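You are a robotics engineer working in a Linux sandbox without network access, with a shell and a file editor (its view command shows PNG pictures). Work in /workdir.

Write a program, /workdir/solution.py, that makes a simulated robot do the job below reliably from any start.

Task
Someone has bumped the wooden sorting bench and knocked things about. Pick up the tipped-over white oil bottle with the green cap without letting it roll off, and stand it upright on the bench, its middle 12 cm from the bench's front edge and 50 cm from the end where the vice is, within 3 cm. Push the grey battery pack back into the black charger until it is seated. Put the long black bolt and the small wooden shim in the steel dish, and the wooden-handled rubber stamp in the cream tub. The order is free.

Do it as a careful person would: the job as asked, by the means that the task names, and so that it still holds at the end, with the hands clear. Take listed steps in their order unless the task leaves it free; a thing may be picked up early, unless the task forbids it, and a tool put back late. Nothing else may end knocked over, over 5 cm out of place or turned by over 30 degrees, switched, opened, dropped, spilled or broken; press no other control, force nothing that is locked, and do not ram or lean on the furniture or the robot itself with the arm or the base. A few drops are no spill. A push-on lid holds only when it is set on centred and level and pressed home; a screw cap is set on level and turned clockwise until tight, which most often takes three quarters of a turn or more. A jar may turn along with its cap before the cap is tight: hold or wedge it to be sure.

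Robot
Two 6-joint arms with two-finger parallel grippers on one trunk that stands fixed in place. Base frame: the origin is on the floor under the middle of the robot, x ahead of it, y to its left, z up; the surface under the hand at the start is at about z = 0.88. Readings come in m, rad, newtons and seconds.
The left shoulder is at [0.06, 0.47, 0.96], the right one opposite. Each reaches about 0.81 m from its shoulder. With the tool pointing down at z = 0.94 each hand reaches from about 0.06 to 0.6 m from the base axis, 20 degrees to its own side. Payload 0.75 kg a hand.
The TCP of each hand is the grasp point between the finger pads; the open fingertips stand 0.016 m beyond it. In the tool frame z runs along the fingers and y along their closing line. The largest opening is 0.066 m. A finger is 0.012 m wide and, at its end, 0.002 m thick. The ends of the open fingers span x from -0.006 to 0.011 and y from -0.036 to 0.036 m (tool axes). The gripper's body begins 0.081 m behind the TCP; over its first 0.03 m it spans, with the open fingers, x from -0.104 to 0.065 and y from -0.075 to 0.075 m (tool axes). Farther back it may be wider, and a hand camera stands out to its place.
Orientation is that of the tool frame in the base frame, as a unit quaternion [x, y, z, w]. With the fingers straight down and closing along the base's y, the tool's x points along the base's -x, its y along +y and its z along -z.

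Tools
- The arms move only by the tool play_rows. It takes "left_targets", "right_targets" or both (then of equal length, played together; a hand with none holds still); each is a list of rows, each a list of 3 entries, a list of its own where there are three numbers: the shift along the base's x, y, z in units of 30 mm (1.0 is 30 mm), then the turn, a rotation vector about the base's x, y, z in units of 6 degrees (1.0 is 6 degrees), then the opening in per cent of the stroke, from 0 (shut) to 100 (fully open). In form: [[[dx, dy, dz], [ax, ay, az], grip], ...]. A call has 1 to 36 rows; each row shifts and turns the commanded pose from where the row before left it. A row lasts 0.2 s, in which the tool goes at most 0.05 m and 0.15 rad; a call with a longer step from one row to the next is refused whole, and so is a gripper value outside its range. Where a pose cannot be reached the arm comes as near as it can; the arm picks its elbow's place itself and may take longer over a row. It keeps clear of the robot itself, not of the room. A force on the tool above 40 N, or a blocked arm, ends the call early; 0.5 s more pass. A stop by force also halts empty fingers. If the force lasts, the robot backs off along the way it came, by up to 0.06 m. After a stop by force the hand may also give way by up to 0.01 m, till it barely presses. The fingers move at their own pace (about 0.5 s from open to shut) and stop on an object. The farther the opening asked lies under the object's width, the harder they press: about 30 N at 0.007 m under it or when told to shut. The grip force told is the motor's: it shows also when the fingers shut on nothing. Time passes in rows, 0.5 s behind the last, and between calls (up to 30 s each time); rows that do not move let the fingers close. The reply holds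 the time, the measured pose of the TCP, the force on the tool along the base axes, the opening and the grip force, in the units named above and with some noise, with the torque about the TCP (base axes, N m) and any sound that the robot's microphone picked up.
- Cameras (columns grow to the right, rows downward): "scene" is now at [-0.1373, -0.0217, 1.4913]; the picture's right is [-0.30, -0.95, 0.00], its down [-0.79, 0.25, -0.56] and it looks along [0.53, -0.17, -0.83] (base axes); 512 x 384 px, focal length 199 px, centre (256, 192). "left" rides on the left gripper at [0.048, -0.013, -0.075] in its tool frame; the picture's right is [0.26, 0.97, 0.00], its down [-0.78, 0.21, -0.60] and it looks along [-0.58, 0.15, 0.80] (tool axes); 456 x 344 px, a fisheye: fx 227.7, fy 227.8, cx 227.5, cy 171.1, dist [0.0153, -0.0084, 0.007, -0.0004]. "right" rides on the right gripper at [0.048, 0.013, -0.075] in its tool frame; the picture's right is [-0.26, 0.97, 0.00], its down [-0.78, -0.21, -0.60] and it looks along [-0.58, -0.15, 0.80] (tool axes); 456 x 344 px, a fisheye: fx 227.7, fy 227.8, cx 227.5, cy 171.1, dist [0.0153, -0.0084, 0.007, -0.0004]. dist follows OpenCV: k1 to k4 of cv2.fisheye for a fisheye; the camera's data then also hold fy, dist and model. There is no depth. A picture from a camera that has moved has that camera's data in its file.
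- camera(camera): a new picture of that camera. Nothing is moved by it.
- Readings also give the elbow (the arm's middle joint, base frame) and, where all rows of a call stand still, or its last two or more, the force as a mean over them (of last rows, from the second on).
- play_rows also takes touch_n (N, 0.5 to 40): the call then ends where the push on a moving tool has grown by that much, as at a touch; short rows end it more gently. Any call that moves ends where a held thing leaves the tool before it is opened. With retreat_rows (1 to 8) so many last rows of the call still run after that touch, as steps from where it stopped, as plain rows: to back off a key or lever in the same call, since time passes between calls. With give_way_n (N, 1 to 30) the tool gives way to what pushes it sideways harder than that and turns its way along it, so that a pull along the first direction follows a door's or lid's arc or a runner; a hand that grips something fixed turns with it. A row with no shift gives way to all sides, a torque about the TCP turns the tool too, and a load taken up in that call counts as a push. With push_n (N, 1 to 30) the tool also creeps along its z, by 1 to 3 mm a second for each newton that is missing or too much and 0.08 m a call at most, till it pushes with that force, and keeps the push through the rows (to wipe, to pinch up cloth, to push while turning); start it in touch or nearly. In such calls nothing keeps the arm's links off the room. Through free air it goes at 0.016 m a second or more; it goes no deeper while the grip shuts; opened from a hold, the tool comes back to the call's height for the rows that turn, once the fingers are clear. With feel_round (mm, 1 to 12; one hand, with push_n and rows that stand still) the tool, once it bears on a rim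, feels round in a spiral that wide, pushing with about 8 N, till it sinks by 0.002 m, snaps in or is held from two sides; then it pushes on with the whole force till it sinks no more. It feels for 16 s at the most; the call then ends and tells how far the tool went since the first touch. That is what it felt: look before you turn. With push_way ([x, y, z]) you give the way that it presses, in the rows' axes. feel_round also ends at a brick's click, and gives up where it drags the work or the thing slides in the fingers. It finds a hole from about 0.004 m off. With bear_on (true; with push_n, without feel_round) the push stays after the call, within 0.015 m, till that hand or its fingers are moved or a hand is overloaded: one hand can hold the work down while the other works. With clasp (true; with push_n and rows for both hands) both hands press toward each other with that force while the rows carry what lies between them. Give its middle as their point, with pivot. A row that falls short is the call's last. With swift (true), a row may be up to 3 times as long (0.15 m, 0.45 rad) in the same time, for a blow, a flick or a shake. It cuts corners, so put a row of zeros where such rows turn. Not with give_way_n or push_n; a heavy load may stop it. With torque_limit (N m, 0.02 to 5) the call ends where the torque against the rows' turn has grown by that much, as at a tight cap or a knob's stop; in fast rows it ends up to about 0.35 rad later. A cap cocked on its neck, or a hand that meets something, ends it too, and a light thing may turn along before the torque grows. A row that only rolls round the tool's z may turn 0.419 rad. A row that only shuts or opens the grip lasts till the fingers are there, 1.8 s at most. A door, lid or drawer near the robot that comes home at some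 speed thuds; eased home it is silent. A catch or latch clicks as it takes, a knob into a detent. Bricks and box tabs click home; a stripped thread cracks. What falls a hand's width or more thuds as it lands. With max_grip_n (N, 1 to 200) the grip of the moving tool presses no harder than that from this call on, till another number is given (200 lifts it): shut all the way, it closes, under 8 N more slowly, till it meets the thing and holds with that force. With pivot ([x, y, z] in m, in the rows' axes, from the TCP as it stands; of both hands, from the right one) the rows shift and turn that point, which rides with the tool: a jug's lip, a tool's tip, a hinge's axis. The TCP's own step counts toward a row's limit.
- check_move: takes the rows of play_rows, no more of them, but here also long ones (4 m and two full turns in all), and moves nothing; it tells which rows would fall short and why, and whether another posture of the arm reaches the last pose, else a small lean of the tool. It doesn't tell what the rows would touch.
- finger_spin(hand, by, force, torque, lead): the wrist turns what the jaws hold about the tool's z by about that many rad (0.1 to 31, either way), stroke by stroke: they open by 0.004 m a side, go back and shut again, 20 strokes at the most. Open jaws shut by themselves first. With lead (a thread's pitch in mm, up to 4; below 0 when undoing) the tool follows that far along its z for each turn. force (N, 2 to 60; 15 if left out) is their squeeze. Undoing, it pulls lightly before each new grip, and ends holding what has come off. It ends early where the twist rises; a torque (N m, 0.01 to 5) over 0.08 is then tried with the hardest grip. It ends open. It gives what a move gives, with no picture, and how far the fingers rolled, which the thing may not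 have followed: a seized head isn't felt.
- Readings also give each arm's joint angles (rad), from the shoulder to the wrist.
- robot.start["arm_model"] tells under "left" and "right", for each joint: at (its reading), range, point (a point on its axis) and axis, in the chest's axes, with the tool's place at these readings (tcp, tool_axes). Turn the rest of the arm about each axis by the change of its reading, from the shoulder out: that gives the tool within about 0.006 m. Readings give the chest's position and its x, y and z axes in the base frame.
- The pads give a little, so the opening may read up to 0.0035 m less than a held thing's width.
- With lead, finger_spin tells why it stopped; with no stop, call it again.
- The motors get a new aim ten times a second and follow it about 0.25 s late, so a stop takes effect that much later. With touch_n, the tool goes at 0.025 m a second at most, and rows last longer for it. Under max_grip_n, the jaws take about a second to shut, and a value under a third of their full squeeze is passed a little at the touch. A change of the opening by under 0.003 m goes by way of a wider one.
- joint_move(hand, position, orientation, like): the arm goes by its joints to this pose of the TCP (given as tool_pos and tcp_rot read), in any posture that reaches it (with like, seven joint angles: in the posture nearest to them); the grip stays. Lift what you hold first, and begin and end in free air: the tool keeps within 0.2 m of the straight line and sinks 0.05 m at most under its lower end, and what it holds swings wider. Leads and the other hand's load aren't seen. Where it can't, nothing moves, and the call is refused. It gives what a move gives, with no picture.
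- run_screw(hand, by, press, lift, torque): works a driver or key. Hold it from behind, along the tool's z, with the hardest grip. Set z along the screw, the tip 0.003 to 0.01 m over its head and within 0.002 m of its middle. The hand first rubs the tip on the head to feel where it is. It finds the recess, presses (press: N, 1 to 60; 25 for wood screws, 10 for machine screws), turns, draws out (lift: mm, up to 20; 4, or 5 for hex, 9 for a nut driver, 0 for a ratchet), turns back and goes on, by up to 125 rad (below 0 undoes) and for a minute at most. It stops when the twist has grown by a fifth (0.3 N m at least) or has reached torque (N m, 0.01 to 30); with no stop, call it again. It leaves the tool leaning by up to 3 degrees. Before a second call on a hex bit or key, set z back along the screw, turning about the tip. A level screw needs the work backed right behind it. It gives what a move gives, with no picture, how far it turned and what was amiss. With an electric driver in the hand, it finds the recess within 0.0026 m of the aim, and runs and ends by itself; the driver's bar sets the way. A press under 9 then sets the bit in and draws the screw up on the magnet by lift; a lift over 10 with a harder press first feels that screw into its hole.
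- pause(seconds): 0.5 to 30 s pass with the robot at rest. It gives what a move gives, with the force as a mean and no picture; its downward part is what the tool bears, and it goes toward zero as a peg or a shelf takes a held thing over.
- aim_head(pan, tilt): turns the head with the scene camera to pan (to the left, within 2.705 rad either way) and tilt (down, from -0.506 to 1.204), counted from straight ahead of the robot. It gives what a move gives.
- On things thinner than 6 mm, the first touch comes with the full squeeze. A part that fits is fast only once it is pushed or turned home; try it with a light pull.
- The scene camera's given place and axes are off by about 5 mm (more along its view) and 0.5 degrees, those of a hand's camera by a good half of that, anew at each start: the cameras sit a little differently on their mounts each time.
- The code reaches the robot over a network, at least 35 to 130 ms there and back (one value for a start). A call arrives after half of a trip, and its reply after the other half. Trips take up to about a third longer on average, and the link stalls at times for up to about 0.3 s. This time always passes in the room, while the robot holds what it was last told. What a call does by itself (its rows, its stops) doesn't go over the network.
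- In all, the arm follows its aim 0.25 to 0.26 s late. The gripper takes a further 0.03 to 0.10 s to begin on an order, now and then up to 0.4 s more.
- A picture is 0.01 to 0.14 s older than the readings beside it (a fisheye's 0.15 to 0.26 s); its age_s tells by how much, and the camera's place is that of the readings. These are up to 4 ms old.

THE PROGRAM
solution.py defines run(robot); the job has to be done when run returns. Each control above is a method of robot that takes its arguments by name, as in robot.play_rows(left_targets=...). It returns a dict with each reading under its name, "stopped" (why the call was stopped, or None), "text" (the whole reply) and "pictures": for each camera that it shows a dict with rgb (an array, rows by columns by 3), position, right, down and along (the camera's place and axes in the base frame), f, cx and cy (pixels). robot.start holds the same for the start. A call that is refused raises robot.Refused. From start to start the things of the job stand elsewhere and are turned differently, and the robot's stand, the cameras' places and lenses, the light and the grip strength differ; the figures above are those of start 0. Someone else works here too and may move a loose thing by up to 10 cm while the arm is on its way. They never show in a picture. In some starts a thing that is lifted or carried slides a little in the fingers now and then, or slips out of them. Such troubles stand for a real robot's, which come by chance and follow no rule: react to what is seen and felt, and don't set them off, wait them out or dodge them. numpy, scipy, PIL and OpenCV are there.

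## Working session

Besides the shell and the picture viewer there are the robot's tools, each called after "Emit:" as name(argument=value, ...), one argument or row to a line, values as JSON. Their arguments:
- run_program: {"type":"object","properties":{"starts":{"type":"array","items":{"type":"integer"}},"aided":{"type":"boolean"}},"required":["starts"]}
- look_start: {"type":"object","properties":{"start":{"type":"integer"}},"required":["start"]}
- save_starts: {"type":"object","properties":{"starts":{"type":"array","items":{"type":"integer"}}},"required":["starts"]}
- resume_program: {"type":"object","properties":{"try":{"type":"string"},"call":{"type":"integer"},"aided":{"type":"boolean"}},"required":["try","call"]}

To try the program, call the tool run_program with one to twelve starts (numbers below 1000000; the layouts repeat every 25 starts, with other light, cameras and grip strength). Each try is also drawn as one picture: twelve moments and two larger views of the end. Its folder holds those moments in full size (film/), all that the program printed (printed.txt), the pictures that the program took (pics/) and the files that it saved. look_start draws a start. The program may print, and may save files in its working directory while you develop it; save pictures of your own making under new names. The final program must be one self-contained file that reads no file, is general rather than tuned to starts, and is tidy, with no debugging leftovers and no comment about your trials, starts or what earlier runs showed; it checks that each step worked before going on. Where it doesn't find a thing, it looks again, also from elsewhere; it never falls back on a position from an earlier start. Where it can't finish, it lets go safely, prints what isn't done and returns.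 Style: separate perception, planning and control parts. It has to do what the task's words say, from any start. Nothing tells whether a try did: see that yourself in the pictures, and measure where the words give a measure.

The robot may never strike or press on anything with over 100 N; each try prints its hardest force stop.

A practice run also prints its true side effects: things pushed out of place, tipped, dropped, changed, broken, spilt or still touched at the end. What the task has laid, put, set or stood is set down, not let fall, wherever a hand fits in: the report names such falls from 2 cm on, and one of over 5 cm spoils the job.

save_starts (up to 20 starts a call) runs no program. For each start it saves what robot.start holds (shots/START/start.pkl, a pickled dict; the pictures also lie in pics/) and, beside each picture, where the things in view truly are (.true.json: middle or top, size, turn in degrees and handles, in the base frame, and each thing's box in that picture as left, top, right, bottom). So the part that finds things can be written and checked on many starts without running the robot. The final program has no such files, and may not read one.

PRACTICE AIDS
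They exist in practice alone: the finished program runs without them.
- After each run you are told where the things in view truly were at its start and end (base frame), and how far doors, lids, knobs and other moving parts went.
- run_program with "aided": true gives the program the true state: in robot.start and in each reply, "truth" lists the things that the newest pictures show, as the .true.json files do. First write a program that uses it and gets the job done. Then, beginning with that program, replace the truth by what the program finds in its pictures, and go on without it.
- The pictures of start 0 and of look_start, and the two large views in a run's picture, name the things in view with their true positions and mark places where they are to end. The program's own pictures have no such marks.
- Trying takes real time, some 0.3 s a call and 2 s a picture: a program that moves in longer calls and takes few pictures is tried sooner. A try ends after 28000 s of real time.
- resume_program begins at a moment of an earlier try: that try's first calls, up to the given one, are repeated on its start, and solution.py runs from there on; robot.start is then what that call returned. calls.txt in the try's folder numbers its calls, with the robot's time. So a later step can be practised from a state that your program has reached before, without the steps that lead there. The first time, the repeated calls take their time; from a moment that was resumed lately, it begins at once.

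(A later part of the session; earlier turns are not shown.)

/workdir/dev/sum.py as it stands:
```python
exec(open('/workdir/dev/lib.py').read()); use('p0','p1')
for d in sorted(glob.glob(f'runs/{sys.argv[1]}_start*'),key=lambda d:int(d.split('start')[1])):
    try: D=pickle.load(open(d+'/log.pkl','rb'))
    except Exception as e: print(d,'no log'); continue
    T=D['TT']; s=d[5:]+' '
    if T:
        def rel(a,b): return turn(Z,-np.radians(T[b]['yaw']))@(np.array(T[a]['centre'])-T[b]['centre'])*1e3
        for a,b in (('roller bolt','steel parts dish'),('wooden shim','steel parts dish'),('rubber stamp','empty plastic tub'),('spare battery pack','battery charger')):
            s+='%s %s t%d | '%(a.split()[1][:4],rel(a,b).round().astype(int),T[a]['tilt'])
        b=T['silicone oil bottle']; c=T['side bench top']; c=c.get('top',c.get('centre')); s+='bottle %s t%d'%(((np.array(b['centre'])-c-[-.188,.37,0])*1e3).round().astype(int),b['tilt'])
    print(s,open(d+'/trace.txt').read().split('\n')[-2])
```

Emit:
run_program(
  starts=[29,35,54,60],
  aided=true,
)

```text
start 29: the program ran to its end; ended at 1235 s after 588 calls; force stops 0; side effects: none; picture: runs/019_start29/film.png
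truly, at the start (base frame, m): battery charger middle [0.67, -0.394, 0.92], turned 67.0 degrees; roller bolt middle [0.382, -0.055, 0.884], turned -90.0 degrees; steel parts dish middle [0.535, -0.092, 0.901], turned -20.0 degrees; wooden shim middle [0.316, -0.174, 0.89], turned -115.0 degrees; silicone oil bottle middle [0.344, -0.437, 0.902], turned 2.0 degrees; side bench top top [0.538, -0.52, 0.88], turned -90.0 degrees; rubber stamp middle [0.35, -0.32, 0.919], turned -90.0 degrees; empty plastic tub middle [0.321, 0.048, 0.91], turned 152.0 degrees; lid middle [0.344, -0.494, 0.902], turned 2.0 degrees; vice jaw middle [0.233, 0.22, 0.95], slid to -0.0 (shut 0.0, open 0.08); spare battery pack middle [0.29, -0.07, 0.907], turned -90.0 degrees; vice screw bar middle [0.158, 0.22, 0.926], turned to -0.0 degrees (shut 0.0, open 200.0); parts scale middle [0.548, -0.502, 0.889], turned -91.0 degrees; battery charger cord middle [0.659, -0.282, 0.916]
truly, at the end (base frame, m): battery charger middle [0.668, -0.37, 0.92], turned -132.0 degrees; roller bolt middle [0.534, -0.085, 0.899], turned -83.0 degrees; steel parts dish middle [0.535, -0.092, 0.901], turned -20.0 degrees; wooden shim middle [0.539, -0.102, 0.903], turned -161.0 degrees; silicone oil bottle middle [0.35, -0.154, 0.941], turned -60.0 degrees; side bench top top [0.538, -0.52, 0.88], turned -90.0 degrees; rubber stamp middle [0.323, 0.047, 0.923], turned -42.0 degrees; empty plastic tub middle [0.321, 0.048, 0.91], turned 152.0 degrees; ink pad middle [0.31, -0.68, 0.888], turned -90.0 degrees; motor test switch middle [0.43, -0.8, 0.951], turned to 0.0 degrees (shut 0.0, open 60.0); parts scale tare button middle [0.462, -0.556, 0.899], slid to -0.0 (shut 0.0, open 0.002)
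truly, parts that move: vice jaw slides from 0 (shut) to 80 (open) mm: -0 at the start, -0 to -0 on the way, -0 at the end; vice screw bar turns from 0 (shut) to 200 (open) degrees: -0 at the start, -0 to -0 on the way, -0 at the end; motor test switch turns from 0 (shut) to 60 (open) degrees: 0 at the start, 0 to 0 on the way, 0 at the end; second left small parts cabinet drawer slides from 0 (shut) to 125 (open) mm: 0 at the start, 0 to 0 on the way, 0 at the end; second second small parts cabinet drawer slides from 0 (shut) to 125 (open) mm: 0 at the start, 0 to 0 on the way, 0 at the end; top left small parts cabinet drawer slides from 0 (shut) to 125 (open) mm: 0 at the start, 0 to 0 on the way, 0 at the end; top second small parts cabinet drawer slides from 0 (shut) to 125 (open) mm: 0 at the start, 0 to 0 on the way, 0 at the end; third left small parts cabinet drawer slides from 0 (shut) to 125 (open) mm: 0 at the start, 0 to 0 on the way, 0 at the end
Starting the step afresh: the charger is not where it was.
Starting the step afresh: the socket is not felt where it is seen.

start 35: the program ran to its end; ended at 727 s after 305 calls; force stops 0; side effects: none; picture: runs/019_start35/film.png
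truly, at the start (base frame, m): battery charger middle [0.688, -0.333, 0.92], turned 63.0 degrees; roller bolt middle [0.432, -0.005, 0.884], turned -90.0 degrees; steel parts dish middle [0.655, -0.061, 0.901], turned -48.0 degrees; wooden shim middle [0.352, -0.108, 0.89], turned -28.0 degrees; silicone oil bottle middle [0.394, -0.387, 0.902], turned 2.0 degrees; side bench top top [0.588, -0.47, 0.88], turned -90.0 degrees; rubber stamp middle [0.4, -0.269, 0.919], turned -90.0 degrees; empty plastic tub middle [0.501, 0.111, 0.91], turned 87.0 degrees; vice jaw middle [0.283, 0.27, 0.95], slid to -0.0 (shut 0.0, open 0.08); ink pad middle [0.36, -0.63, 0.888], turned -90.0 degrees; vice screw bar middle [0.208, 0.27, 0.926], turned to -0.0 degrees (shut 0.0, open 200.0); motor test switch middle [0.48, -0.75, 0.951], turned to 0.0 degrees (shut 0.0, open 60.0)
truly, at the end (base frame, m): battery charger middle [0.693, -0.32, 0.92], turned 84.0 degrees; roller bolt middle [0.635, -0.047, 0.899], turned -35.0 degrees; steel parts dish middle [0.655, -0.061, 0.901], turned -48.0 degrees; wooden shim middle [0.656, -0.062, 0.904], turned -151.0 degrees; silicone oil bottle middle [0.399, -0.103, 0.941], turned 0.0 degrees; side bench top top [0.588, -0.47, 0.88], turned -90.0 degrees; rubber stamp middle [0.503, 0.112, 0.923], turned -180.0 degrees; empty plastic tub middle [0.501, 0.111, 0.91], turned 87.0 degrees; ink pad middle [0.36, -0.63, 0.888], turned -90.0 degrees; motor test switch middle [0.48, -0.75, 0.951], turned to 0.0 degrees (shut 0.0, open 60.0); parts scale tare button middle [0.513, -0.505, 0.899], slid to -0.0 (shut 0.0, open 0.002); vice jaw middle [0.283, 0.27, 0.95], slid to -0.0 (shut 0.0, open 0.08)
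truly, parts that move: vice jaw slides from 0 (shut) to 80 (open) mm: -0 at the start, -0 to -0 on the way, -0 at the end; vice screw bar turns from 0 (shut) to 200 (open) degrees: -0 at the start, -0 to -0 on the way, -0 at the end; motor test switch turns from 0 (shut) to 60 (open) degrees: 0 at the start, 0 to 0 on the way, 0 at the end; second left small parts cabinet drawer slides from 0 (shut) to 125 (open) mm: 0 at the start, 0 to 0 on the way, 0 at the end; top left small parts cabinet drawer slides from 0 (shut) to 125 (open) mm: 0 at the start, 0 to 0 on the way, 0 at the end; second second small parts cabinet drawer slides from 0 (shut) to 125 (open) mm: 0 at the start, 0 to 0 on the way, 0 at the end; top right small parts cabinet drawer slides from 0 (shut) to 125 (open) mm: 0 at the start, 0 to 0 on the way, 0 at the end; second right small parts cabinet drawer slides from 0 (shut) to 125 (open) mm: 0 at the start, 0 to 0 on the way, 0 at the end
Starting the step afresh: there is no room to roll the loaded charger.
Starting the step afresh: there is no room to roll the loaded charger.

start 54: the program ran to its end; ended at 1125 s after 518 calls; force stops 1, the hardest at 44 N; side effects: charger was pushed out of place; picture: runs/019_start54/film.png
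truly, at the start (base frame, m): battery charger middle [0.67, -0.393, 0.92], turned 67.0 degrees; roller bolt middle [0.382, -0.055, 0.884], turned -90.0 degrees; steel parts dish middle [0.535, -0.092, 0.901], turned -20.0 degrees; wooden shim middle [0.316, -0.174, 0.89], turned -115.0 degrees; silicone oil bottle middle [0.344, -0.437, 0.902], turned 2.0 degrees; side bench top top [0.538, -0.52, 0.88], turned -90.0 degrees; rubber stamp middle [0.35, -0.319, 0.919], turned -90.0 degrees; empty plastic tub middle [0.321, 0.048, 0.91], turned 152.0 degrees; lid middle [0.344, -0.494, 0.902], turned 2.0 degrees; spare battery pack middle [0.29, -0.07, 0.907], turned -90.0 degrees; vice jaw middle [0.233, 0.22, 0.95], slid to -0.0 (shut 0.0, open 0.08); vice screw bar middle [0.158, 0.22, 0.926], turned to -0.0 degrees (shut 0.0, open 200.0); parts scale middle [0.549, -0.502, 0.889], turned -91.0 degrees; battery charger cord middle [0.659, -0.282, 0.916]
truly, at the end (base frame, m): battery charger middle [0.676, -0.34, 0.911], turned 156.0 degrees; roller bolt middle [0.526, -0.103, 0.898], turned 161.0 degrees; steel parts dish middle [0.535, -0.092, 0.901], turned -20.0 degrees; wooden shim middle [0.53, -0.091, 0.912], turned 59.0 degrees; silicone oil bottle middle [0.35, -0.153, 0.941], turned 150.0 degrees; side bench top top [0.538, -0.52, 0.88], turned -90.0 degrees; rubber stamp middle [0.322, 0.048, 0.923], turned -42.0 degrees; empty plastic tub middle [0.321, 0.048, 0.91], turned 152.0 degrees; ink pad middle [0.31, -0.68, 0.888], turned -90.0 degrees; motor test switch middle [0.43, -0.8, 0.951], turned to 0.0 degrees (shut 0.0, open 60.0); parts scale tare button middle [0.462, -0.555, 0.899], slid to -0.0 (shut 0.0, open 0.002)
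truly, parts that move: vice jaw slides from 0 (shut) to 80 (open) mm: -0 at the start, -0 to -0 on the way, -0 at the end; vice screw bar turns from 0 (shut) to 200 (open) degrees: -0 at the start, -0 to -0 on the way, -0 at the end; motor test switch turns from 0 (shut) to 60 (open) degrees: 0 at the start, 0 to 0 on the way, 0 at the end; second second small parts cabinet drawer slides from 0 (shut) to 125 (open) mm: 0 at the start, 0 to 0 on the way, 0 at the end; second left small parts cabinet drawer slides from 0 (shut) to 125 (open) mm: 0 at the start, 0 to 0 on the way, 0 at the end; top second small parts cabinet drawer slides from 0 (shut) to 125 (open) mm: 0 at the start, 0 to 0 on the way, 0 at the end; top left small parts cabinet drawer slides from 0 (shut) to 125 (open) mm: 0 at the start, 0 to 0 on the way, 0 at the end; third second small parts cabinet drawer slides from 0 (shut) to 125 (open) mm: 0 at the start, 0 to 0 on the way, 0 at the end
Starting the step afresh: the arm stopped: stopped in row 11 (right hand): the force on the tool passed its limit at 44 N (the readings are from after the stop); the commanded pose is now the measured one.
Starting the step afresh: the arm stopped: stopped in row 11 (right hand): the held thing left the tool; the commanded pose is now the measured one.
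While freeing the right hand: the charger is no longer between the fingers.
Starting the step afresh: the arm stopped: stopped in row 7 (right hand): the held thing left the tool; the commanded pose is now the measured one.
While freeing the right hand: the charger is no longer between the fingers.
Starting the step afresh: the battery has moved.
Starting the step afresh: the socket is not felt where it is seen.
Starting the step afresh: the fingers shut to 0 mm on the loaded charger.
Starting the step afresh: no grasp leads there.
Not done: the charger laid back as it was found.

start 60: the program ran to its end; ended at 696 s after 296 calls; force stops 0; side effects: none; picture: runs/019_start60/film.png
truly, at the start (base frame, m): battery charger middle [0.688, -0.333, 0.92], turned 63.0 degrees; roller bolt middle [0.432, -0.005, 0.884], turned -90.0 degrees; steel parts dish middle [0.655, -0.061, 0.901], turned -48.0 degrees; wooden shim middle [0.352, -0.108, 0.89], turned -28.0 degrees; silicone oil bottle middle [0.394, -0.387, 0.902], turned 2.0 degrees; side bench top top [0.588, -0.47, 0.88], turned -90.0 degrees; rubber stamp middle [0.4, -0.269, 0.919], turned -90.0 degrees; empty plastic tub middle [0.501, 0.111, 0.91], turned 87.0 degrees; vice jaw middle [0.283, 0.27, 0.95], slid to -0.0 (shut 0.0, open 0.08); ink pad middle [0.36, -0.63, 0.888], turned -90.0 degrees; vice screw bar middle [0.208, 0.27, 0.926], turned to -0.0 degrees (shut 0.0, open 200.0); motor test switch middle [0.48, -0.75, 0.951], turned to 0.0 degrees (shut 0.0, open 60.0); lid middle [0.394, -0.444, 0.902], turned 2.0 degrees
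truly, at the end (base frame, m): battery charger middle [0.69, -0.314, 0.92], turned 93.0 degrees; roller bolt middle [0.657, -0.09, 0.899], turned -61.0 degrees; steel parts dish middle [0.655, -0.061, 0.901], turned -48.0 degrees; wooden shim middle [0.654, -0.061, 0.904], turned -149.0 degrees; silicone oil bottle middle [0.4, -0.1, 0.941], turned 0.0 degrees; side bench top top [0.588, -0.47, 0.88], turned -90.0 degrees; rubber stamp middle [0.431, 0.124, 0.923], turned -92.0 degrees; empty plastic tub middle [0.429, 0.119, 0.91], turned 89.0 degrees; ink pad middle [0.36, -0.63, 0.888], turned -90.0 degrees; motor test switch middle [0.48, -0.75, 0.951], turned to 0.0 degrees (shut 0.0, open 60.0); parts scale tare button middle [0.513, -0.505, 0.899], slid to -0.0 (shut 0.0, open 0.002); vice jaw middle [0.283, 0.27, 0.95], slid to -0.0 (shut 0.0, open 0.08)
truly, parts that move: vice jaw slides from 0 (shut) to 80 (open) mm: -0 at the start, -0 to -0 on the way, -0 at the end; vice screw bar turns from 0 (shut) to 200 (open) degrees: -0 at the start, -0 to -0 on the way, -0 at the end; motor test switch turns from 0 (shut) to 60 (open) degrees: 0 at the start, 0 to 0 on the way, 0 at the end; second left small parts cabinet drawer slides from 0 (shut) to 125 (open) mm: 0 at the start, 0 to 0 on the way, 0 at the end; top left small parts cabinet drawer slides from 0 (shut) to 125 (open) mm: 0 at the start, 0 to 0 on the way, 0 at the end; second second small parts cabinet drawer slides from 0 (shut) to 125 (open) mm: 0 at the start, 0 to 0 on the way, 0 at the end; top second small parts cabinet drawer slides from 0 (shut) to 125 (open) mm: 0 at the start, 0 to 0 on the way, 0 at the end; second third small parts cabinet drawer slides from 0 (shut) to 125 (open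) mm: 0 at the start, 0 to 0 on the way, 0 at the end
Starting the step afresh: the tub is not where it was.
Starting the step afresh: there is no room to roll the loaded charger.
```

```bash
cd /workdir; python3 dev/sum.py 019; for s in 29 54; do echo == $s; grep -v "look #\|   held \|inspect\|\] plan$" runs/019_start$s/trace.txt | sed -n '/plan charger/,$p' | awk '/>> probe/{n++; if(n%3!=0) next} {print}' | cut -c1-140; done
```

```text
019_start29 bolt [-3  6 -2] t86 | shim [ 7 -8  2] t71 | stam [-2  0 13] t0 | batt [ 28 -11   0] t90 | bottle [ 0 -4 61] t0 calls 588 pics 182 real 818 t 1235.0
019_start35 bolt [-24  -5  -2] t86 | shim [1 0 3] t0 | stam [ 1 -2 13] t0 | batt [-18  24   0] t90 | bottle [-1 -3 61] t0 calls 305 pics 104 real 518 t 726.9
019_start54 bolt [ -5 -13  -3] t87 | shim [-5 -1 11] t8 | stam [-1  0 13] t0 | batt [-3 18 23] t7 | bottle [ 0 -3 61] t0 calls 518 pics 162 real 771 t 1124.7
019_start60 bolt [ 23 -18  -2] t86 | shim [-1 -1  3] t0 | stam [ 5 -2 13] t0 | batt [-14  27   0] t90 | bottle [ 0  0 61] t0 calls 296 pics 104 real 490 t 695.8
== 29
   plan charger right  cost 3.7 tilt 40 63 q2 1.30 0.90 open 66
   confirm charger 1.4 mm score 0.62
   plan charger right  cost 3.8 tilt 40 63 q2 1.31 0.89 open 66
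[171 t=399] grip right
[180 t=416] carry right
[189 t=435] release right
   search 4 False {'charger': ([0.668, -0.37, 0.918], 0.54)}
   confirm charger 5.9 mm score 0.64
   plan battery right  cost 1.6 tilt 20 36 q2 1.62 1.04 open 66
   confirm charger 2.8 mm score 0.64
   confirm battery 1.4 mm score 0.60
   plan battery right  cost 1.5 tilt 20 33 q2 1.63 1.02 open 66
[215 t=494] grip right
[227 t=515] seat charger right
[227 t=515] carry charger right
!! Starting the step afresh: the charger is not where it was.
[249 t=554] free_hands
[249 t=554] put_aside right
[249 t=554] carry right
   search 4 False {'charger': ([0.657, -0.354, 0.913], 0.71)}
[262 t=587] release right
   plan battery right  cost 1.6 tilt 30 24 q2 1.59 1.11 open 66
   confirm charger 3.6 mm score 0.70
   confirm battery 0.6 mm score 0.69
   plan battery right  cost 1.6 tilt 30 23 q2 1.60 1.06 open 66
[275 t=611] grip right
[283 t=623] seat charger right
[283 t=623] carry charger right
[292 t=639] push_home right
   <294 play_rows> None | ['heard: snap']
[295 t=645] release right
   confirm battery 5.3 mm score 0.63
   plan battery right  cost 3.2 tilt 45 42 q2 1.53 1.50 open 63
   confirm charger 6.5 mm score 0.63
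   confirm battery 6.1 mm score 0.63
   plan battery right  cost 7.0 tilt 45 44 q2 1.53 1.51 open 63
[312 t=680] grip right
[324 t=699] seat charger right
[324 t=699] carry charger right
   <327 play_rows> None | ['heard: pop']
   search 4 False {'charger': ([0.651, -0.321, 0.913], 0.69)}
!! Starting the step afresh: the socket is not felt where it is seen.
[416 t=858] free_hands
[416 t=858] put_aside right
[416 t=858] carry right
[425 t=878] release right
   plan battery right  cost 1.4 tilt 15 55 q2 1.02 1.55 open 66
   confirm charger 1.7 mm score 0.73
   confirm battery 3.3 mm score 0.69
   plan battery right  cost 1.4 tilt 15 54 q2 1.02 1.54 open 66
[438 t=905] grip right
[449 t=925] seat charger right
[449 t=925] carry charger right
[478 t=970] push_home right
   <480 play_rows> None | ['heard: snap']
[481 t=976] release right
   confirm battery 2.2 mm score 0.70
   plan loaded charger right  cost 9.9 tilt 21 66 q2 0.80 1.75 open 66
   confirm loaded charger 3.0 mm score 0.59
   plan loaded charger right  cost 9.9 tilt 21 66 q2 0.80 1.75 open 66
[492 t=999] roll right
[492 t=999] grip right
[502 t=1030] release right
   search 4 False {'loaded charger': ([0.646, -0.381, 0.919], 0.59)}
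   confirm loaded charger 2.6 mm score 0.55
   plan loaded charger right  cost 1.7 tilt 20 21 q2 1.24 0.91 open 66
   confirm loaded charger 2.0 mm score 0.62
   plan loaded charger right  cost 1.7 tilt 20 22 q2 1.24 0.90 open 66
[522 t=1077] roll right
[522 t=1077] grip right
[530 t=1096] release right
   search 4 False {'loaded charger': None}
   search 20 True {'loaded charger': ([0.663, -0.385, 0.92], 0.57)}
   confirm loaded charger 1.1 mm score 0.56
[587 t=1229] free_hands
calls 588 pics 182 real 818 t 1235.0
== 54
   plan charger right  cost 3.8 tilt 45 65 q2 1.32 0.92 open 66
   confirm charger 1.0 mm score 0.65
   plan charger right  cost 3.8 tilt 45 65 q2 1.33 0.92 open 66
[172 t=399] grip right
[181 t=416] carry right
   <184 play_rows> stopped in row 11 (right hand): the force on the tool passed its limit at 44 N (the readings are from after the stop); th
!! Starting the step afresh: the arm stopped: stopped in row 11 (right hand): the force on the tool passed its limit at 44 N (the readings a
[184 t=428] free_hands
[184 t=428] put_aside right
[184 t=428] carry right
[195 t=455] release right
   plan charger right  cost 3.7 tilt 45 65 q2 1.62 0.92 open 66
   confirm charger 0.5 mm score 0.60
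   plan charger right  cost 3.8 tilt 45 65 q2 1.59 0.91 open 66
[202 t=471] grip right
[211 t=489] carry right
   <212 play_rows> stopped in row 11 (right hand): the held thing left the tool; the commanded pose is now the measured one | []
!! Starting the step afresh: the arm stopped: stopped in row 11 (right hand): the held thing left the tool; the commanded pose is now the me
[212 t=493] free_hands
!! While freeing the right hand: the charger is no longer between the fingers.
   search 4 False {'charger': ([0.651, -0.367, 0.919], 0.67)}
   plan charger right  cost 3.8 tilt 45 65 q2 1.53 0.91 open 66
   confirm charger 2.7 mm score 0.60
   plan charger right  cost 3.7 tilt 45 65 q2 1.51 0.91 open 66
[225 t=526] grip right
[233 t=543] carry right
[240 t=562] release right
   search 4 False {'charger': ([0.673, -0.392, 0.92], 0.64)}
   confirm charger 2.9 mm score 0.66
   plan charger right  cost 3.8 tilt 45 65 q2 1.43 0.91 open 66
   confirm charger 1.8 mm score 0.56
   plan charger right  cost 3.7 tilt 45 66 q2 1.44 0.93 open 66
[260 t=610] grip right
   <271 play_rows> stopped in row 7 (right hand): the held thing left the tool; the commanded pose is now the measured one | []
!! Starting the step afresh: the arm stopped: stopped in row 7 (right hand): the held thing left the tool; the commanded pose is now the mea
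[271 t=633] free_hands
!! While freeing the right hand: the charger is no longer between the fingers.
   search 4 False {'charger': ([0.672, -0.394, 0.919], 0.61)}
   plan charger right  cost 3.7 tilt 45 65 q2 1.44 0.92 open 66
   confirm charger 3.6 mm score 0.66
   plan charger right  cost 3.8 tilt 45 65 q2 1.53 0.96 open 66
[285 t=666] grip right
[294 t=683] carry right
[305 t=710] release right
   search 4 False {'charger': ([0.678, -0.344, 0.914], 0.77)}
   confirm charger 0.7 mm score 0.70
   plan battery right  cost 2.4 tilt 55 52 q2 1.85 0.90 open 66
   confirm charger 1.4 mm score 0.81
   confirm battery 0.6 mm score 0.78
   plan battery right  cost 2.4 tilt 55 52 q2 1.83 0.91 open 66
[331 t=769] grip right
!! Starting the step afresh: the battery has moved.
[335 t=776] free_hands
   plan battery right  cost 2.4 tilt 55 52 q2 1.71 0.91 open 66
   confirm charger 1.8 mm score 0.81
   confirm battery 5.5 mm score 0.73
   plan battery right  cost 2.4 tilt 55 52 q2 1.84 0.91 open 66
[346 t=804] grip right
[356 t=824] seat charger right
[356 t=824] carry charger right
!! Starting the step afresh: the socket is not felt where it is seen.
[448 t=970] free_hands
[448 t=970] put_aside right
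[448 t=970] carry right
[456 t=991] release right
   plan battery right  cost 1.4 tilt 10 62 q2 1.20 1.17 open 66
   confirm charger 4.2 mm score 0.79
   confirm battery 4.8 mm score 0.68
   plan battery right  cost 1.4 tilt 10 60 q2 1.16 1.16 open 66
[469 t=1018] grip right
[477 t=1033] seat charger right
[477 t=1033] carry charger right
[488 t=1058] push_home right
   <490 play_rows> None | ['heard: snap']
[491 t=1064] release right
   confirm battery 3.9 mm score 0.67
   plan loaded charger right  cost 17.5 tilt 25 66 q2 0.57 1.79 open 66
   confirm loaded charger 2.6 mm score 0.74
   plan loaded charger right  cost 19.0 tilt 30 67 q2 0.61 1.61 open 66
[502 t=1086] roll right
[502 t=1086] grip right
   <513 play_rows> None | ['right hand out of reach, approached as far as the arm can: r']
!! Starting the step afresh: the fingers shut to 0 mm on the loaded charger.
[513 t=1108] free_hands
   plan loaded charger right  cost 18.5 tilt 30 67 q2 0.63 1.61 open 66
   confirm loaded charger 7.5 mm score 0.76
   plan loaded charger NONE
!! Starting the step afresh: no grasp leads there.
[517 t=1116] free_hands
   plan loaded charger NONE
[517 t=1116] free_hands
!! Not done: the charger laid back as it was found.
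calls 518 pics 162 real 771 t 1124.7
```

```bash
cd /workdir; grep -c probe runs/019_start54/trace.txt; sed -n '/t=399/,/t=562/p' runs/019_start54/trace.txt | cut -c1-170 | grep -v "look #.* corr [^a-z]*$"; cat dev/t_stops.py dev/t_true.py dev/show.py; python3 dev/t_stops.py 019_start54 178 186
```

```text
0
[172 t=399] plan
   plan charger right  cost 3.8 tilt 45 65 q2 1.33 0.92 open 66
[172 t=399] grip right
   look #61 corr [ 0.4  0.1  0.3  0.4 -2.4 -0.6] charger 2.5 (0.78)
   look #62 corr [ 0.4 -0.4 -0.6 -1.2 -1.1 -1.2] charger 0.6 (0.62)
   held charger score 0.54  gap 48.1
[181 t=416] carry right
   held charger score 0.14  gap 49.3
   <184 play_rows> stopped in row 11 (right hand): the force on the tool passed its limit at 44 N (the readings are from after the stop); the commanded pose is now the me
!! Starting the step afresh: the arm stopped: stopped in row 11 (right hand): the force on the tool passed its limit at 44 N (the readings are from after the stop); the c
[184 t=428] free_hands
[184 t=428] put_aside right
[184 t=428] carry right
   held charger score 0.09  gap 47.8
   held charger score 0.09  gap 47.8
   held charger score 0.09  gap 47.9
[195 t=455] release right
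[197 t=459] plan
   plan charger right  cost 3.7 tilt 45 65 q2 1.62 0.92 open 66
[197 t=459] inspect charger right
   look #69 corr [ 0.7 -1.1  0.4 -1.8 -2.7 -2. ] charger 21.8 (0.52)
   confirm charger 0.5 mm score 0.60
[202 t=471] plan
   plan charger right  cost 3.8 tilt 45 65 q2 1.59 0.91 open 66
[202 t=471] grip right
   look #70 corr [ 0.4 -0.3 -0.1 -2.9 -1.8 -0.1] charger 0.6 (0.79)
   look #71 corr [ 1.1  0.3 -0.2 -0.7 -0.1  0.6] charger 0.4 (0.62)
   held charger score 0.49  gap 47.6
[211 t=489] carry right
   <212 play_rows> stopped in row 11 (right hand): the held thing left the tool; the commanded pose is now the measured one | []
!! Starting the step afresh: the arm stopped: stopped in row 11 (right hand): the held thing left the tool; the commanded pose is now the measured one.
[212 t=493] free_hands
!! While freeing the right hand: the charger is no longer between the fingers.
   search 4 False {'charger': ([0.651, -0.367, 0.919], 0.67)}
[221 t=514] plan
   plan charger right  cost 3.8 tilt 45 65 q2 1.53 0.91 open 66
[221 t=514] inspect charger right
   confirm charger 2.7 mm score 0.60
[225 t=526] plan
   plan charger right  cost 3.7 tilt 45 65 q2 1.51 0.91 open 66
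[225 t=526] grip right
   look #79 corr [ 0.4  0.4  0.6 -1.2 -2.6 -0.3] charger 1.6 (0.74)
   look #80 corr [ 1.   0.6  1.2 -0.3 -3.2 -1.7] charger 0.2 (0.63)
   held charger score 0.60  gap 47.8
[233 t=543] carry right
   held charger score 0.38 ('SLID', [-14.4, 0.1, 14.0, 0.2, -0.4, 0.4]) gap 47.8
   held charger score 0.39  gap 47.8
   held charger score 0.40  gap 47.8
[240 t=562] release right
exec(open('/workdir/dev/lib.py').read()); use('p0','p1')
D=loadrun(sys.argv[1]); a,b=map(int,sys.argv[2:4])
for l in D['log']:
    if l['kind']=='follow' and a<=l['call']<=b:
        k=Kinematics(l['side'],D['start']); P=lambda q:k.nominal(q)[:3,3]*1e3; r=l['reply']
        print(l['call'],'want',(P(l['path'][-1])-P(l['q0'])).round(0),'got',(P(l['q'])-P(l['q0'])).round(0),'q2 %.2f'%l['q'][2],'F',np.round(r[l['side']+'_wrist_force']),'c' if l['k'].get('contact') else '','STOP' if r['stopped'] else '')
# in-hand truth vs estimate: python3 dev/t_true.py run from to
exec(open('/workdir/dev/lib.py').read()); use('p0','p1','p2','p3','p4')
D=loadrun(sys.argv[1]); P=[l for l in D['log'] if l['kind']=='pic']
TN=dict(battery='spare battery pack',charger='battery charger',bottle='silicone oil bottle',stamp='rubber stamp',shim='wooden shim',bolt='roller bolt')
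for i in range(int(sys.argv[2]),int(sys.argv[3])+1):
    l=P[i]; K,(v,)=views_of(dict(D,log=[l])); T={t['name']:t for t in l['truth']}; s=str(i)
    poses=dict(l.get('poses',{}))
    if l.get('held'): poses[l['held'][0]]=v.tool@l['held'][1]
    for n in sys.argv[4].split(','):
        if TN[n] in T and n in poses:
            t=T[TN[n]]; s+='  %s true-est %s tilt %s/%.0f yaw %s/%.0f'%(n,((np.array(t['centre'])-apply(poses[n],MODELS[n].middle))*1e3).round(0),t.get('tilt'),np.degrees(np.arccos(poses[n][2,2])),t.get('yaw'),np.degrees(np.arctan2(poses[n][1,0],poses[n][0,0])))
    print(s)
# usage: show.py run idx,idx,... [draw names] 
exec(open('/workdir/dev/lib.py').read()); use('p0','p1','p2','p3','p4')
D=loadrun(sys.argv[1]); idx=[int(i) for i in sys.argv[2].split(',')]; names=sys.argv[3].split(',') if len(sys.argv)>3 else []
P=[l for l in D['log'] if l['kind']=='pic']; K,V=views_of(dict(D,log=[P[i] for i in idx])); ims=[]; k=float(os.environ.get('K',1.4))
for v in V:
    im=cv2.resize(np.clip(255*(v.levelled/255)**.8,0,255).astype(np.uint8),None,fx=k,fy=k,interpolation=cv2.INTER_CUBIC); l=v.log; poses=dict(l.get('poses',{}))
    if l.get('held'): poses[l['held'][0]]=v.tool@l['held'][1]
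    for n in names:
        if n in poses:
            o=Outline.of(MODELS[n],poses[n],v,[(MODELS[m],p) for m,p in poses.items() if m!=n])
            for p in (v.project(o.points)+.5)*k-.5: cv2.circle(im,tuple((p*16).astype(int)),14,(255,0,0),-1,cv2.LINE_AA,4)
    ims.append(im)
sheet(ims,'tmp/s.png',cols=int(os.environ.get('C',2)),labels=idx)
178 want [ 0.  0. -3.] got [-1.  1. -4.] q2 1.34 F [-8. -2. -4.] c 
180 want [ 0.  0. 22.] got [-0.  1. 10.] q2 1.30 F [ 6.  3. -7.]  
182 want [ 0. 36.  7.] got [-1. 38. 50.] q2 0.89 F [-15.   2.  11.]  
184 want [  2.  -2. -43.] got [ -1. -14. -26.] q2 0.85 F [-6. -3. -0.]  STOP
185 want [-40.  31.  -3.] got [-38.  37.  10.] q2 1.55 F [-1. -1. -7.]  
```

```bash
cd /workdir; python3 dev/t_true.py 019_start54 61 84 charger; K=0.9 C=3 python3 dev/show.py 019_start54 62,63,64,65,81,82 charger; grep -n "step_to" solution.py | tail -5
```

```text
61  charger true-est [-0.  4.  1.] tilt 90/93 yaw 67.0/-120
62  charger true-est [0. 4. 1.] tilt 90/93 yaw 67.0/-120
63  charger true-est [0. 3. 0.] tilt 90/92 yaw 1.0/-97
64  charger true-est [9. 3. 6.] tilt 38/38 yaw 110.0/79
65  charger true-est [ 9.  4. 10.] tilt 91/91 yaw 179.0/-125
66  charger true-est [11.  3. 11.] tilt 91/91 yaw 178.0/-114
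67  charger true-est [ 9.  3. 10.] tilt 90/91 yaw 179.0/-150
68  charger true-est [-6. -3.  0.] tilt 90/91 yaw 72.0/-90
69  charger true-est [-0.  4.  0.] tilt 90/91 yaw 72.0/-102
70  charger true-est [-0.  4.  0.] tilt 90/91 yaw 72.0/-126
71  charger true-est [-0.  4.  0.] tilt 90/91 yaw 72.0/-126
72  charger true-est [ 0.  4. -0.] tilt 90/90 yaw 4.0/-51
73
74
75
76
77  charger true-est [0. 5. 1.] tilt 90/93 yaw 80.0/-103
78  charger true-est [0. 5. 1.] tilt 90/93 yaw 80.0/-103
79  charger true-est [0. 4. 0.] tilt 90/91 yaw 80.0/-115
80  charger true-est [0. 4. 0.] tilt 90/91 yaw 80.0/-116
81  charger true-est [0. 3. 2.] tilt 90/90 yaw 0.0/-60
82  charger true-est [14. 19. 13.] tilt 36/36 yaw 96.0/75
83  charger true-est [14. 16. 14.] tilt 43/42 yaw 98.0/75
84  charger true-est [14. 17. 14.] tilt 42/42 yaw 97.0/75
2219:            arm.step_to(over(-2 * MM), foot, contact=True)
2222:                arm.step_to(over(-depth), foot, contact=True)
2409:    st0=Arm.step_to
2410:    def step_to(self,goal,point=Gripper.PAD,contact=False):
2413:    Arm.step_to=step_to
```

View /workdir/tmp/s.png

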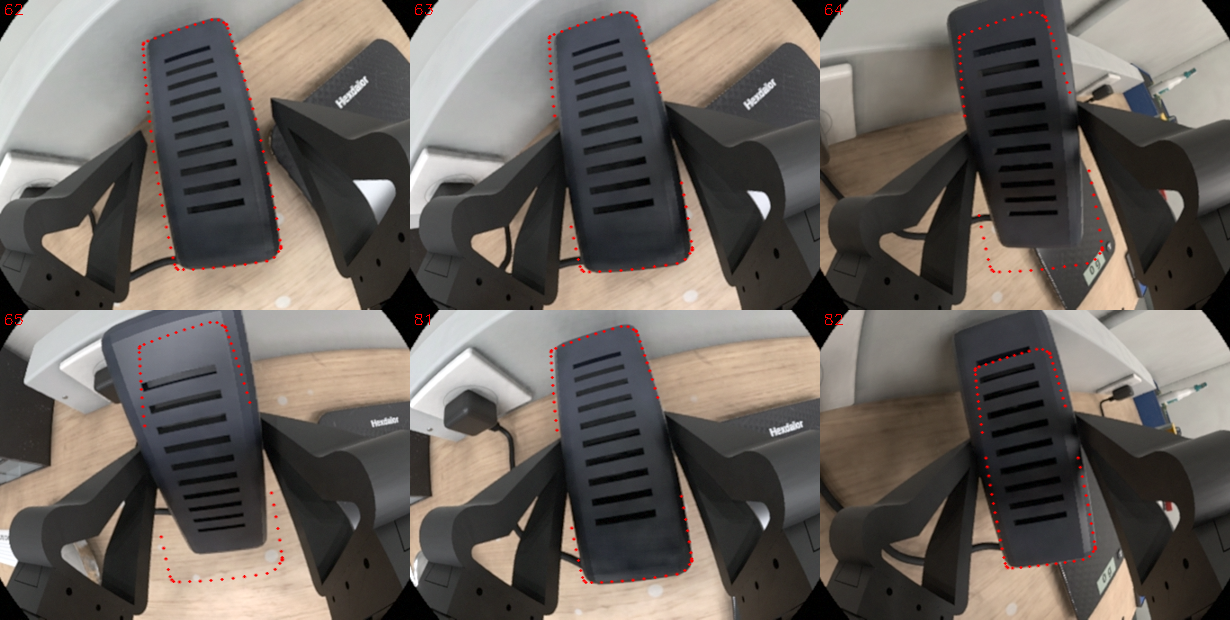

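```bash
cd /workdir; sed -n 2405,2414p solution.py; sed -n '/t=824. seat/,/t=970/p' runs/019_start54/trace.txt | cut -c1-150 | head -40
```

```text
            if show: show(self,r,*a)
            return r
        setattr(cls,name,g)
    for n in('survey','inspect','grip','roll','carry','release','free_hands','seat','put_aside','push_home'): traced(Worker,n)
    st0=Arm.step_to
    def step_to(self,goal,point=Gripper.PAD,contact=False):
        st0(self,goal,point,contact); w=WORKER.world
        if contact and self.held and point is not Gripper.PAD and 'charger' in w.poses: say('   >> probe',((apply(inverse(w.poses['charger'])@self.tool,point)-SEAT)*1e3).round(1))
    Arm.step_to=step_to
    def plan(self,r,task):
[356 t=824] seat charger right
[356 t=824] carry charger right
   held battery score 0.57  gap 50.0
   look #129 corr [ 0.7  0.8  1.9  4.6 -8.4  0.2] charger 1.4 (0.62)
   held battery score 0.46  gap 50.0
   look #130 corr [-0.2  0.8  1.   1.5 -5.5  2.4] charger 1.9 (0.70)
   held battery score 0.49 ('SLID', [0.2, -0.0, -3.3, 0.1, -0.8, -0.1]) gap 50.0
   look #131 corr [ 0.1  0.7  0.5  0.6 -1.4 -0.1] charger 3.5 (0.59)
   held battery score 0.30  gap 49.9
   look #132 corr [-0.5  1.   0.8  1.3 -0.1  1.4] charger 3.0 (0.70)
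   held battery score 0.38 ('SLID', [-2.5, -0.1, -1.5, -0.2, 0.5, 0.3]) gap 49.7
   look #133 corr [ 0.1  0.4  0.2  0.1  0.2 -0.8] charger 1.9 (0.65)
   held battery score 0.37  gap 49.7
   look #134 corr [-0.1  0.7  0.5 -0.1 -4.7  1.8] charger 2.2 (0.57)
   held battery score 0.37  gap 49.7
   look #135 corr [ 0.2  0.5  0.3  0.3 -1.6 -0.6] charger 1.3 (0.54)
   held battery score 0.35  gap 49.7
   look #136 corr [ 0.1  0.5  0.1 -0.5  0.5 -0.8] charger 1.4 (0.56)
   held battery score 0.34  gap 49.7
   look #137 corr [ 0.1 -0.1 -0.2 -0.3  0.1 -1. ] charger 1.3 (0.62)
   held battery score 0.34  gap 49.7
   look #138 corr [-0.   0.6  1.   0.9 -3.3  1.1] charger 0.9 (0.67)
   held battery score 0.33  gap 49.7
   look #139 corr [-0.1  0.5  0.2 -0.3 -2.   0.3] charger 1.0 (0.52)
!! Starting the step afresh: the socket is not felt where it is seen.
[448 t=970] free_hands
```

```bash
cd /workdir; diff runs/019_start54/solution.py solution.py | head; grep -c ">>" runs/019_start54/trace.txt; grep -n "def enter_socket" -A28 solution.py | tail -18; python3 dev/t_true.py 019_start54 127 140 battery,charger;  K=1.3 C=2 python3 dev/show.py 019_start54 130,131,133,139 charger,battery
```

```text
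0
2214-
2215-            def over(height):
2216-                return socket @ pose(p=offsets[np.argmax(chances)] + (SOCKET_DEPTH + height) * UP) @ inverse(arm.held.place)
2217-
2218-            arm.settle(over(4 * MM), foot, 0.7 * MM)
2219-            arm.step_to(over(-2 * MM), foot, contact=True)
2220-            touched = apply(inverse(socket) @ arm.tool, foot)
2221-            for depth in (7 * MM, 12 * MM):
2222-                arm.step_to(over(-depth), foot, contact=True)
2223-            landed = apply(inverse(socket) @ arm.tool, foot)
2224-            if landed[Z] < SOCKET_DEPTH - 6 * MM:
2225-                return socket @ pose(p=landed * [1, 1, 0]) @ inverse(arm.held.place)
2226-            arm.follow([arm.posture(over(7 * MM))], 0.005)
2227-            for tried in (touched, landed):
2228-                chances *= 1 - 0.55 * np.exp(-(length(offsets - tried * [1, 1, 0]) / (1.4 * MM)) ** 2)
2229-        raise Setback('the socket is not felt where it is seen')
2230-
2231-    def push_home(self, arm, goal, way):
127  battery true-est [-3.  4.  1.] tilt 0/0 yaw -90.0/82  charger true-est [1. 5. 0.] tilt 3/3 yaw 158.0/157
128  battery true-est [-3.  3. -0.] tilt 0/0 yaw -90.0/82  charger true-est [1. 5. 0.] tilt 3/3 yaw 158.0/157
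129  battery true-est [-2.  4. -2.] tilt 2/3 yaw -18.0/157  charger true-est [1. 6. 0.] tilt 3/3 yaw 158.0/157
130  battery true-est [0. 3. 0.] tilt 3/3 yaw -19.0/157  charger true-est [0. 5. 0.] tilt 3/3 yaw 158.0/157
131  battery true-est [-1.  5. -2.] tilt 8/3 yaw -20.0/157  charger true-est [ 1.  6. -2.] tilt 3/3 yaw 157.0/156
132  battery true-est [ 0.  4. -2.] tilt 11/3 yaw -23.0/156  charger true-est [ 1.  7. -2.] tilt 4/3 yaw 158.0/157
133  battery true-est [-1.  3. -3.] tilt 14/3 yaw -23.0/157  charger true-est [ 1.  6. -2.] tilt 3/3 yaw 157.0/155
134  battery true-est [-1.  3. -4.] tilt 14/3 yaw -24.0/156  charger true-est [ 1.  5. -2.] tilt 3/3 yaw 156.0/154
135  battery true-est [-2.  3. -3.] tilt 14/3 yaw -25.0/154  charger true-est [ 1.  5. -2.] tilt 2/3 yaw 155.0/153
136  battery true-est [-2.  2. -3.] tilt 15/3 yaw -26.0/153  charger true-est [ 2.  6. -2.] tilt 3/3 yaw 156.0/154
137  battery true-est [-2.  2. -2.] tilt 15/3 yaw -26.0/154  charger true-est [ 1.  6. -2.] tilt 2/3 yaw 154.0/152
138  battery true-est [-1.  2. -4.] tilt 15/3 yaw -27.0/153  charger true-est [ 2.  7. -2.] tilt 4/3 yaw 155.0/153
139  battery true-est [-1.  3. -3.] tilt 16/3 yaw -27.0/152  charger true-est [ 2.  6. -2.] tilt 3/3 yaw 154.0/152
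140  battery true-est [1. 5. 0.] tilt 87/84 yaw 134.0/-45  charger true-est [ 1.  5. -2.] tilt 2/3 yaw 152.0/152
```

View /workdir/tmp/s.png

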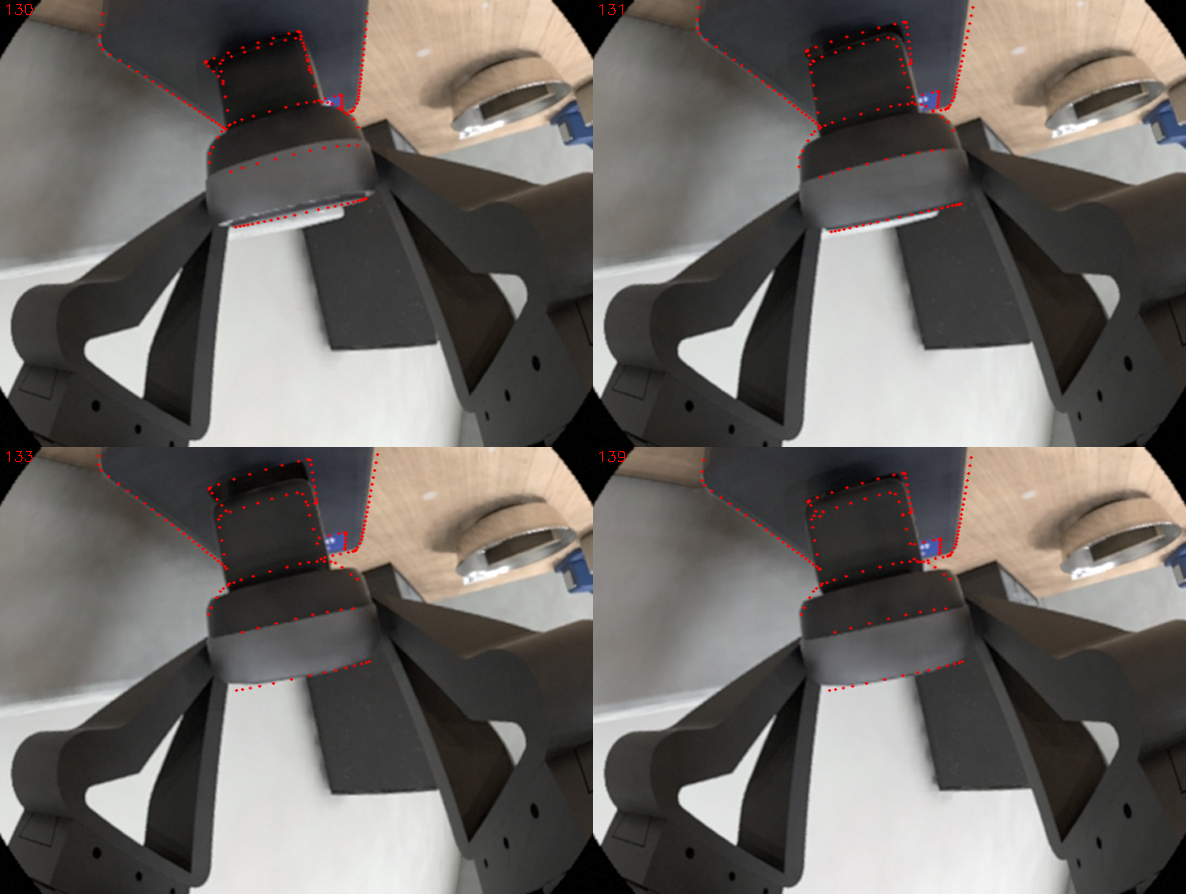

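```bash
cd /workdir; sed -n '/^def _wrap/,/def traced/p' solution.py | head -20; grep -n "st0\|^def say\|def print" solution.py; python3 dev/t_stops.py 019_start54 360 385
```

```text
def _wrap():
    f0=Arm.follow; p0=Arm.picture
    def follow(self,path,*a,**k):
        b=dict(kind='follow',side=self.side,q0=self.q.copy(),aim0=self.aim.copy(),path=np.atleast_2d(path).copy(),k=k,held=self.held and self.held.name)
        try: return f0(self,path,*a,**k)
        finally:
            b.update(q=self.q.copy(),aim=self.aim.copy(),call=CALLS[0],reply={k:v for k,v in self.reply.items() if k not in('pictures','text','arm_model','truth')}); LOG.append(b)
    def picture(self):
        v=p0(self); VIEWS.append(v); LOG.append(dict(kind='pic',side=self.side,q=v.q.copy(),gap=v.gap,rgb=v.rgb,t=self.reply['t'],call=CALLS[0],truth=getattr(self.robot,'truth',None),held0=self.held and (self.held.name,self.held.place,self.held.width))); return v
    Arm.follow=follow; Arm.picture=picture
    def traced(cls,name,show=None):
2375:def say(*a):
2409:    st0=Arm.step_to
2411:        st0(self,goal,point,contact); w=WORKER.world
2451:def print(*a,**k):
360 want [ -1.  -0. -15.] got [ -2.  -0. -18.] q2 0.83 F [-6.  1. -5.]  
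362 want [2. 1. 2.] got [3. 1. 4.] q2 0.82 F [14. -0.  1.]  
363 want [-1.  0. -2.] got [-2.  1. -4.] q2 0.84 F [-16.   3.  -7.]  
364 want [ 1. -0.  1.] got [ 2. -1.  4.] q2 0.83 F [-6.  1. -4.]  
365 want [-1.  0. -2.] got [-1.  0. -2.] q2 0.83 F [-9.  1. -4.]  
366 want [-0. -0. -6.] got [-0.  1. -6.] q2 0.85 F [ 0.  1. -1.] c 
367 want [-0. -1. -6.] got [ 0. -0. -1.] q2 0.86 F [3. 1. 2.] c 
368 want [ -1.  -1. -10.] got [ 0.  1. -1.] q2 0.88 F [24. -2.  8.] c 
369 want [-0. -1. 10.] got [-0. -2.  6.] q2 0.80 F [20. -3.  1.]  
371 want [-1.  3. -0.] got [-1.  2. -4.] q2 0.87 F [15. -1. -1.]  
372 want [-1.  1.  3.] got [-1.  1.  5.] q2 0.86 F [ 0. -0. -2.]  
373 want [ 0. -0. -2.] got [-0. -0. -3.] q2 0.87 F [-11.   0.  -7.]  
374 want [ 1. -0.  2.] got [ 1. -0.  1.] q2 0.86 F [-3.  0. -4.]  
375 want [-1.  0. -5.] got [ 0.  0. -3.] q2 0.87 F [ 1.  0. -2.] c 
376 want [-1. -0. -7.] got [ 0.  1. -2.] q2 0.90 F [ 4.  0. -1.] c 
377 want [ -1.  -1. -11.] got [ 0.  1. -0.] q2 0.92 F [20. -1.  5.] c 
378 want [-1. -1.  9.] got [-1. -1. 12.] q2 0.87 F [16. -2.  1.]  
380 want [-0. -2. -7.] got [-1. -3. -6.] q2 0.89 F [-12.   2.  -5.]  
381 want [ 0.  0. -1.] got [ 0.  1. -2.] q2 0.89 F [-6.  1. -3.]  
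382 want [ 0. -0.  1.] got [-0.  0.  1.] q2 0.89 F [ 9.  0. -0.]  
383 want [ 0. -1. -0.] got [ 0. -2.  0.] q2 0.89 F [10. -1. -0.]  
384 want [ 0.  1. -6.] got [ 0.  1. -5.] q2 0.87 F [-14.   1.  -5.] c 
385 want [-0. -0. -7.] got [ 0.  2. -2.] q2 0.89 F [-7.  2. -2.] c 
```

```bash
cd /workdir; cat dev/t_held.py; cat dev/truthpose.py; sed -n 2409,2413p solution.py | cat -A | cut -c1-120; grep -c "probe" runs/019_start*/trace.txt
```

```text
exec(open('/workdir/dev/lib.py').read()); use('p0','p1','p2','p3','p4')
NAMES=dict(bolt='roller bolt',shim='wooden shim',stamp='rubber stamp',battery='spare battery pack',bottle='silicone oil bottle')
for run in sys.argv[1:]:
    D=loadrun(run); P=[l for l in D['log'] if l['kind']=='pic']; idx=[i for i,l in enumerate(P) if l['held0'] and l['gap']<0.06]
    K,V=views_of(dict(D,log=[P[i] for i in idx])); held=None; last=-9; out=''
    for i,v in zip(idx,V):
        l=v.log
        if i!=last+1 or held.name!=l['held0'][0]: held=Held(*l['held0']); out+='\n  %s:'%held.name
        last=i; W=World(D['bench']); W.poses=l['poses']; new=fit_held(held,v,W.bodies()); m=MODELS[held.name]
        t=[t for t in l['truth'] or [] if t['name']==NAMES[held.name]]
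        e=(apply(inverse(v.tool),np.array(t[0]['centre']))-apply(new.place,m.middle))*1e3 if t else np.full(3,np.nan)
        out+=' #%d %.2f e(%.0f,%.0f)'%(i,agreement(m,v.tool@new.place,[v],W.bodies()),e[0],e[2])
        if new is not held: d=difference(new.place@pose(p=m.middle),held.place@pose(p=m.middle))*1e3; out+='*[%.0f %.0f %.0f]'%(d[0],d[2],d[4])
        held=new
    print(run,out[:900],flush=True)
NAMES={'bottle':'silicone oil bottle','stamp':'rubber stamp','shim':'wooden shim','bolt':'roller bolt','battery':'spare battery pack','charger':'battery charger','tub':'empty plastic tub','dish':'steel parts dish'}
def true_poses(T,bench=None):
    """poses from a truth dict, moved into the measured bench frame"""
    b=T['side bench top']['top']; M=np.eye(4) if bench is None else bench@inverse(pose(p=[b[0]-.308,b[1]+.87,.88])); out={}
    for n,k in NAMES.items():
        if k not in T: continue
        t=T[k]; yaw=np.radians(t['yaw']); R=turn(Z,yaw)
        if n=='bottle' and t['tilt']>45:
            a=unit(np.array(T['lid']['centre'])-t['centre']) if 'lid' in T else np.array([0,-1.,0]); R=turn(Z,np.arctan2(a[0],-a[1]))@turn(X,np.pi/2)
        if n=='bolt': R=turn(Z,np.radians(-98))@turn(X,np.radians(93))
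        if n=='charger' and t['tilt']>45: R=R@turn(Y,np.pi/2)
        out[n]=M@pose(R,t['centre']-R@MODELS[n].middle)
    return out
    st0=Arm.step_to$
    def step_to(self,goal,point=Gripper.PAD,contact=False):$
        st0(self,goal,point,contact); w=WORKER.world$
        if contact and self.held and point is not Gripper.PAD and 'charger' in w.poses: say('   >> probe',((apply(invers
    Arm.step_to=step_to$
runs/019_start29/trace.txt:0
runs/019_start35/trace.txt:0
runs/019_start54/trace.txt:0
runs/019_start60/trace.txt:0
```

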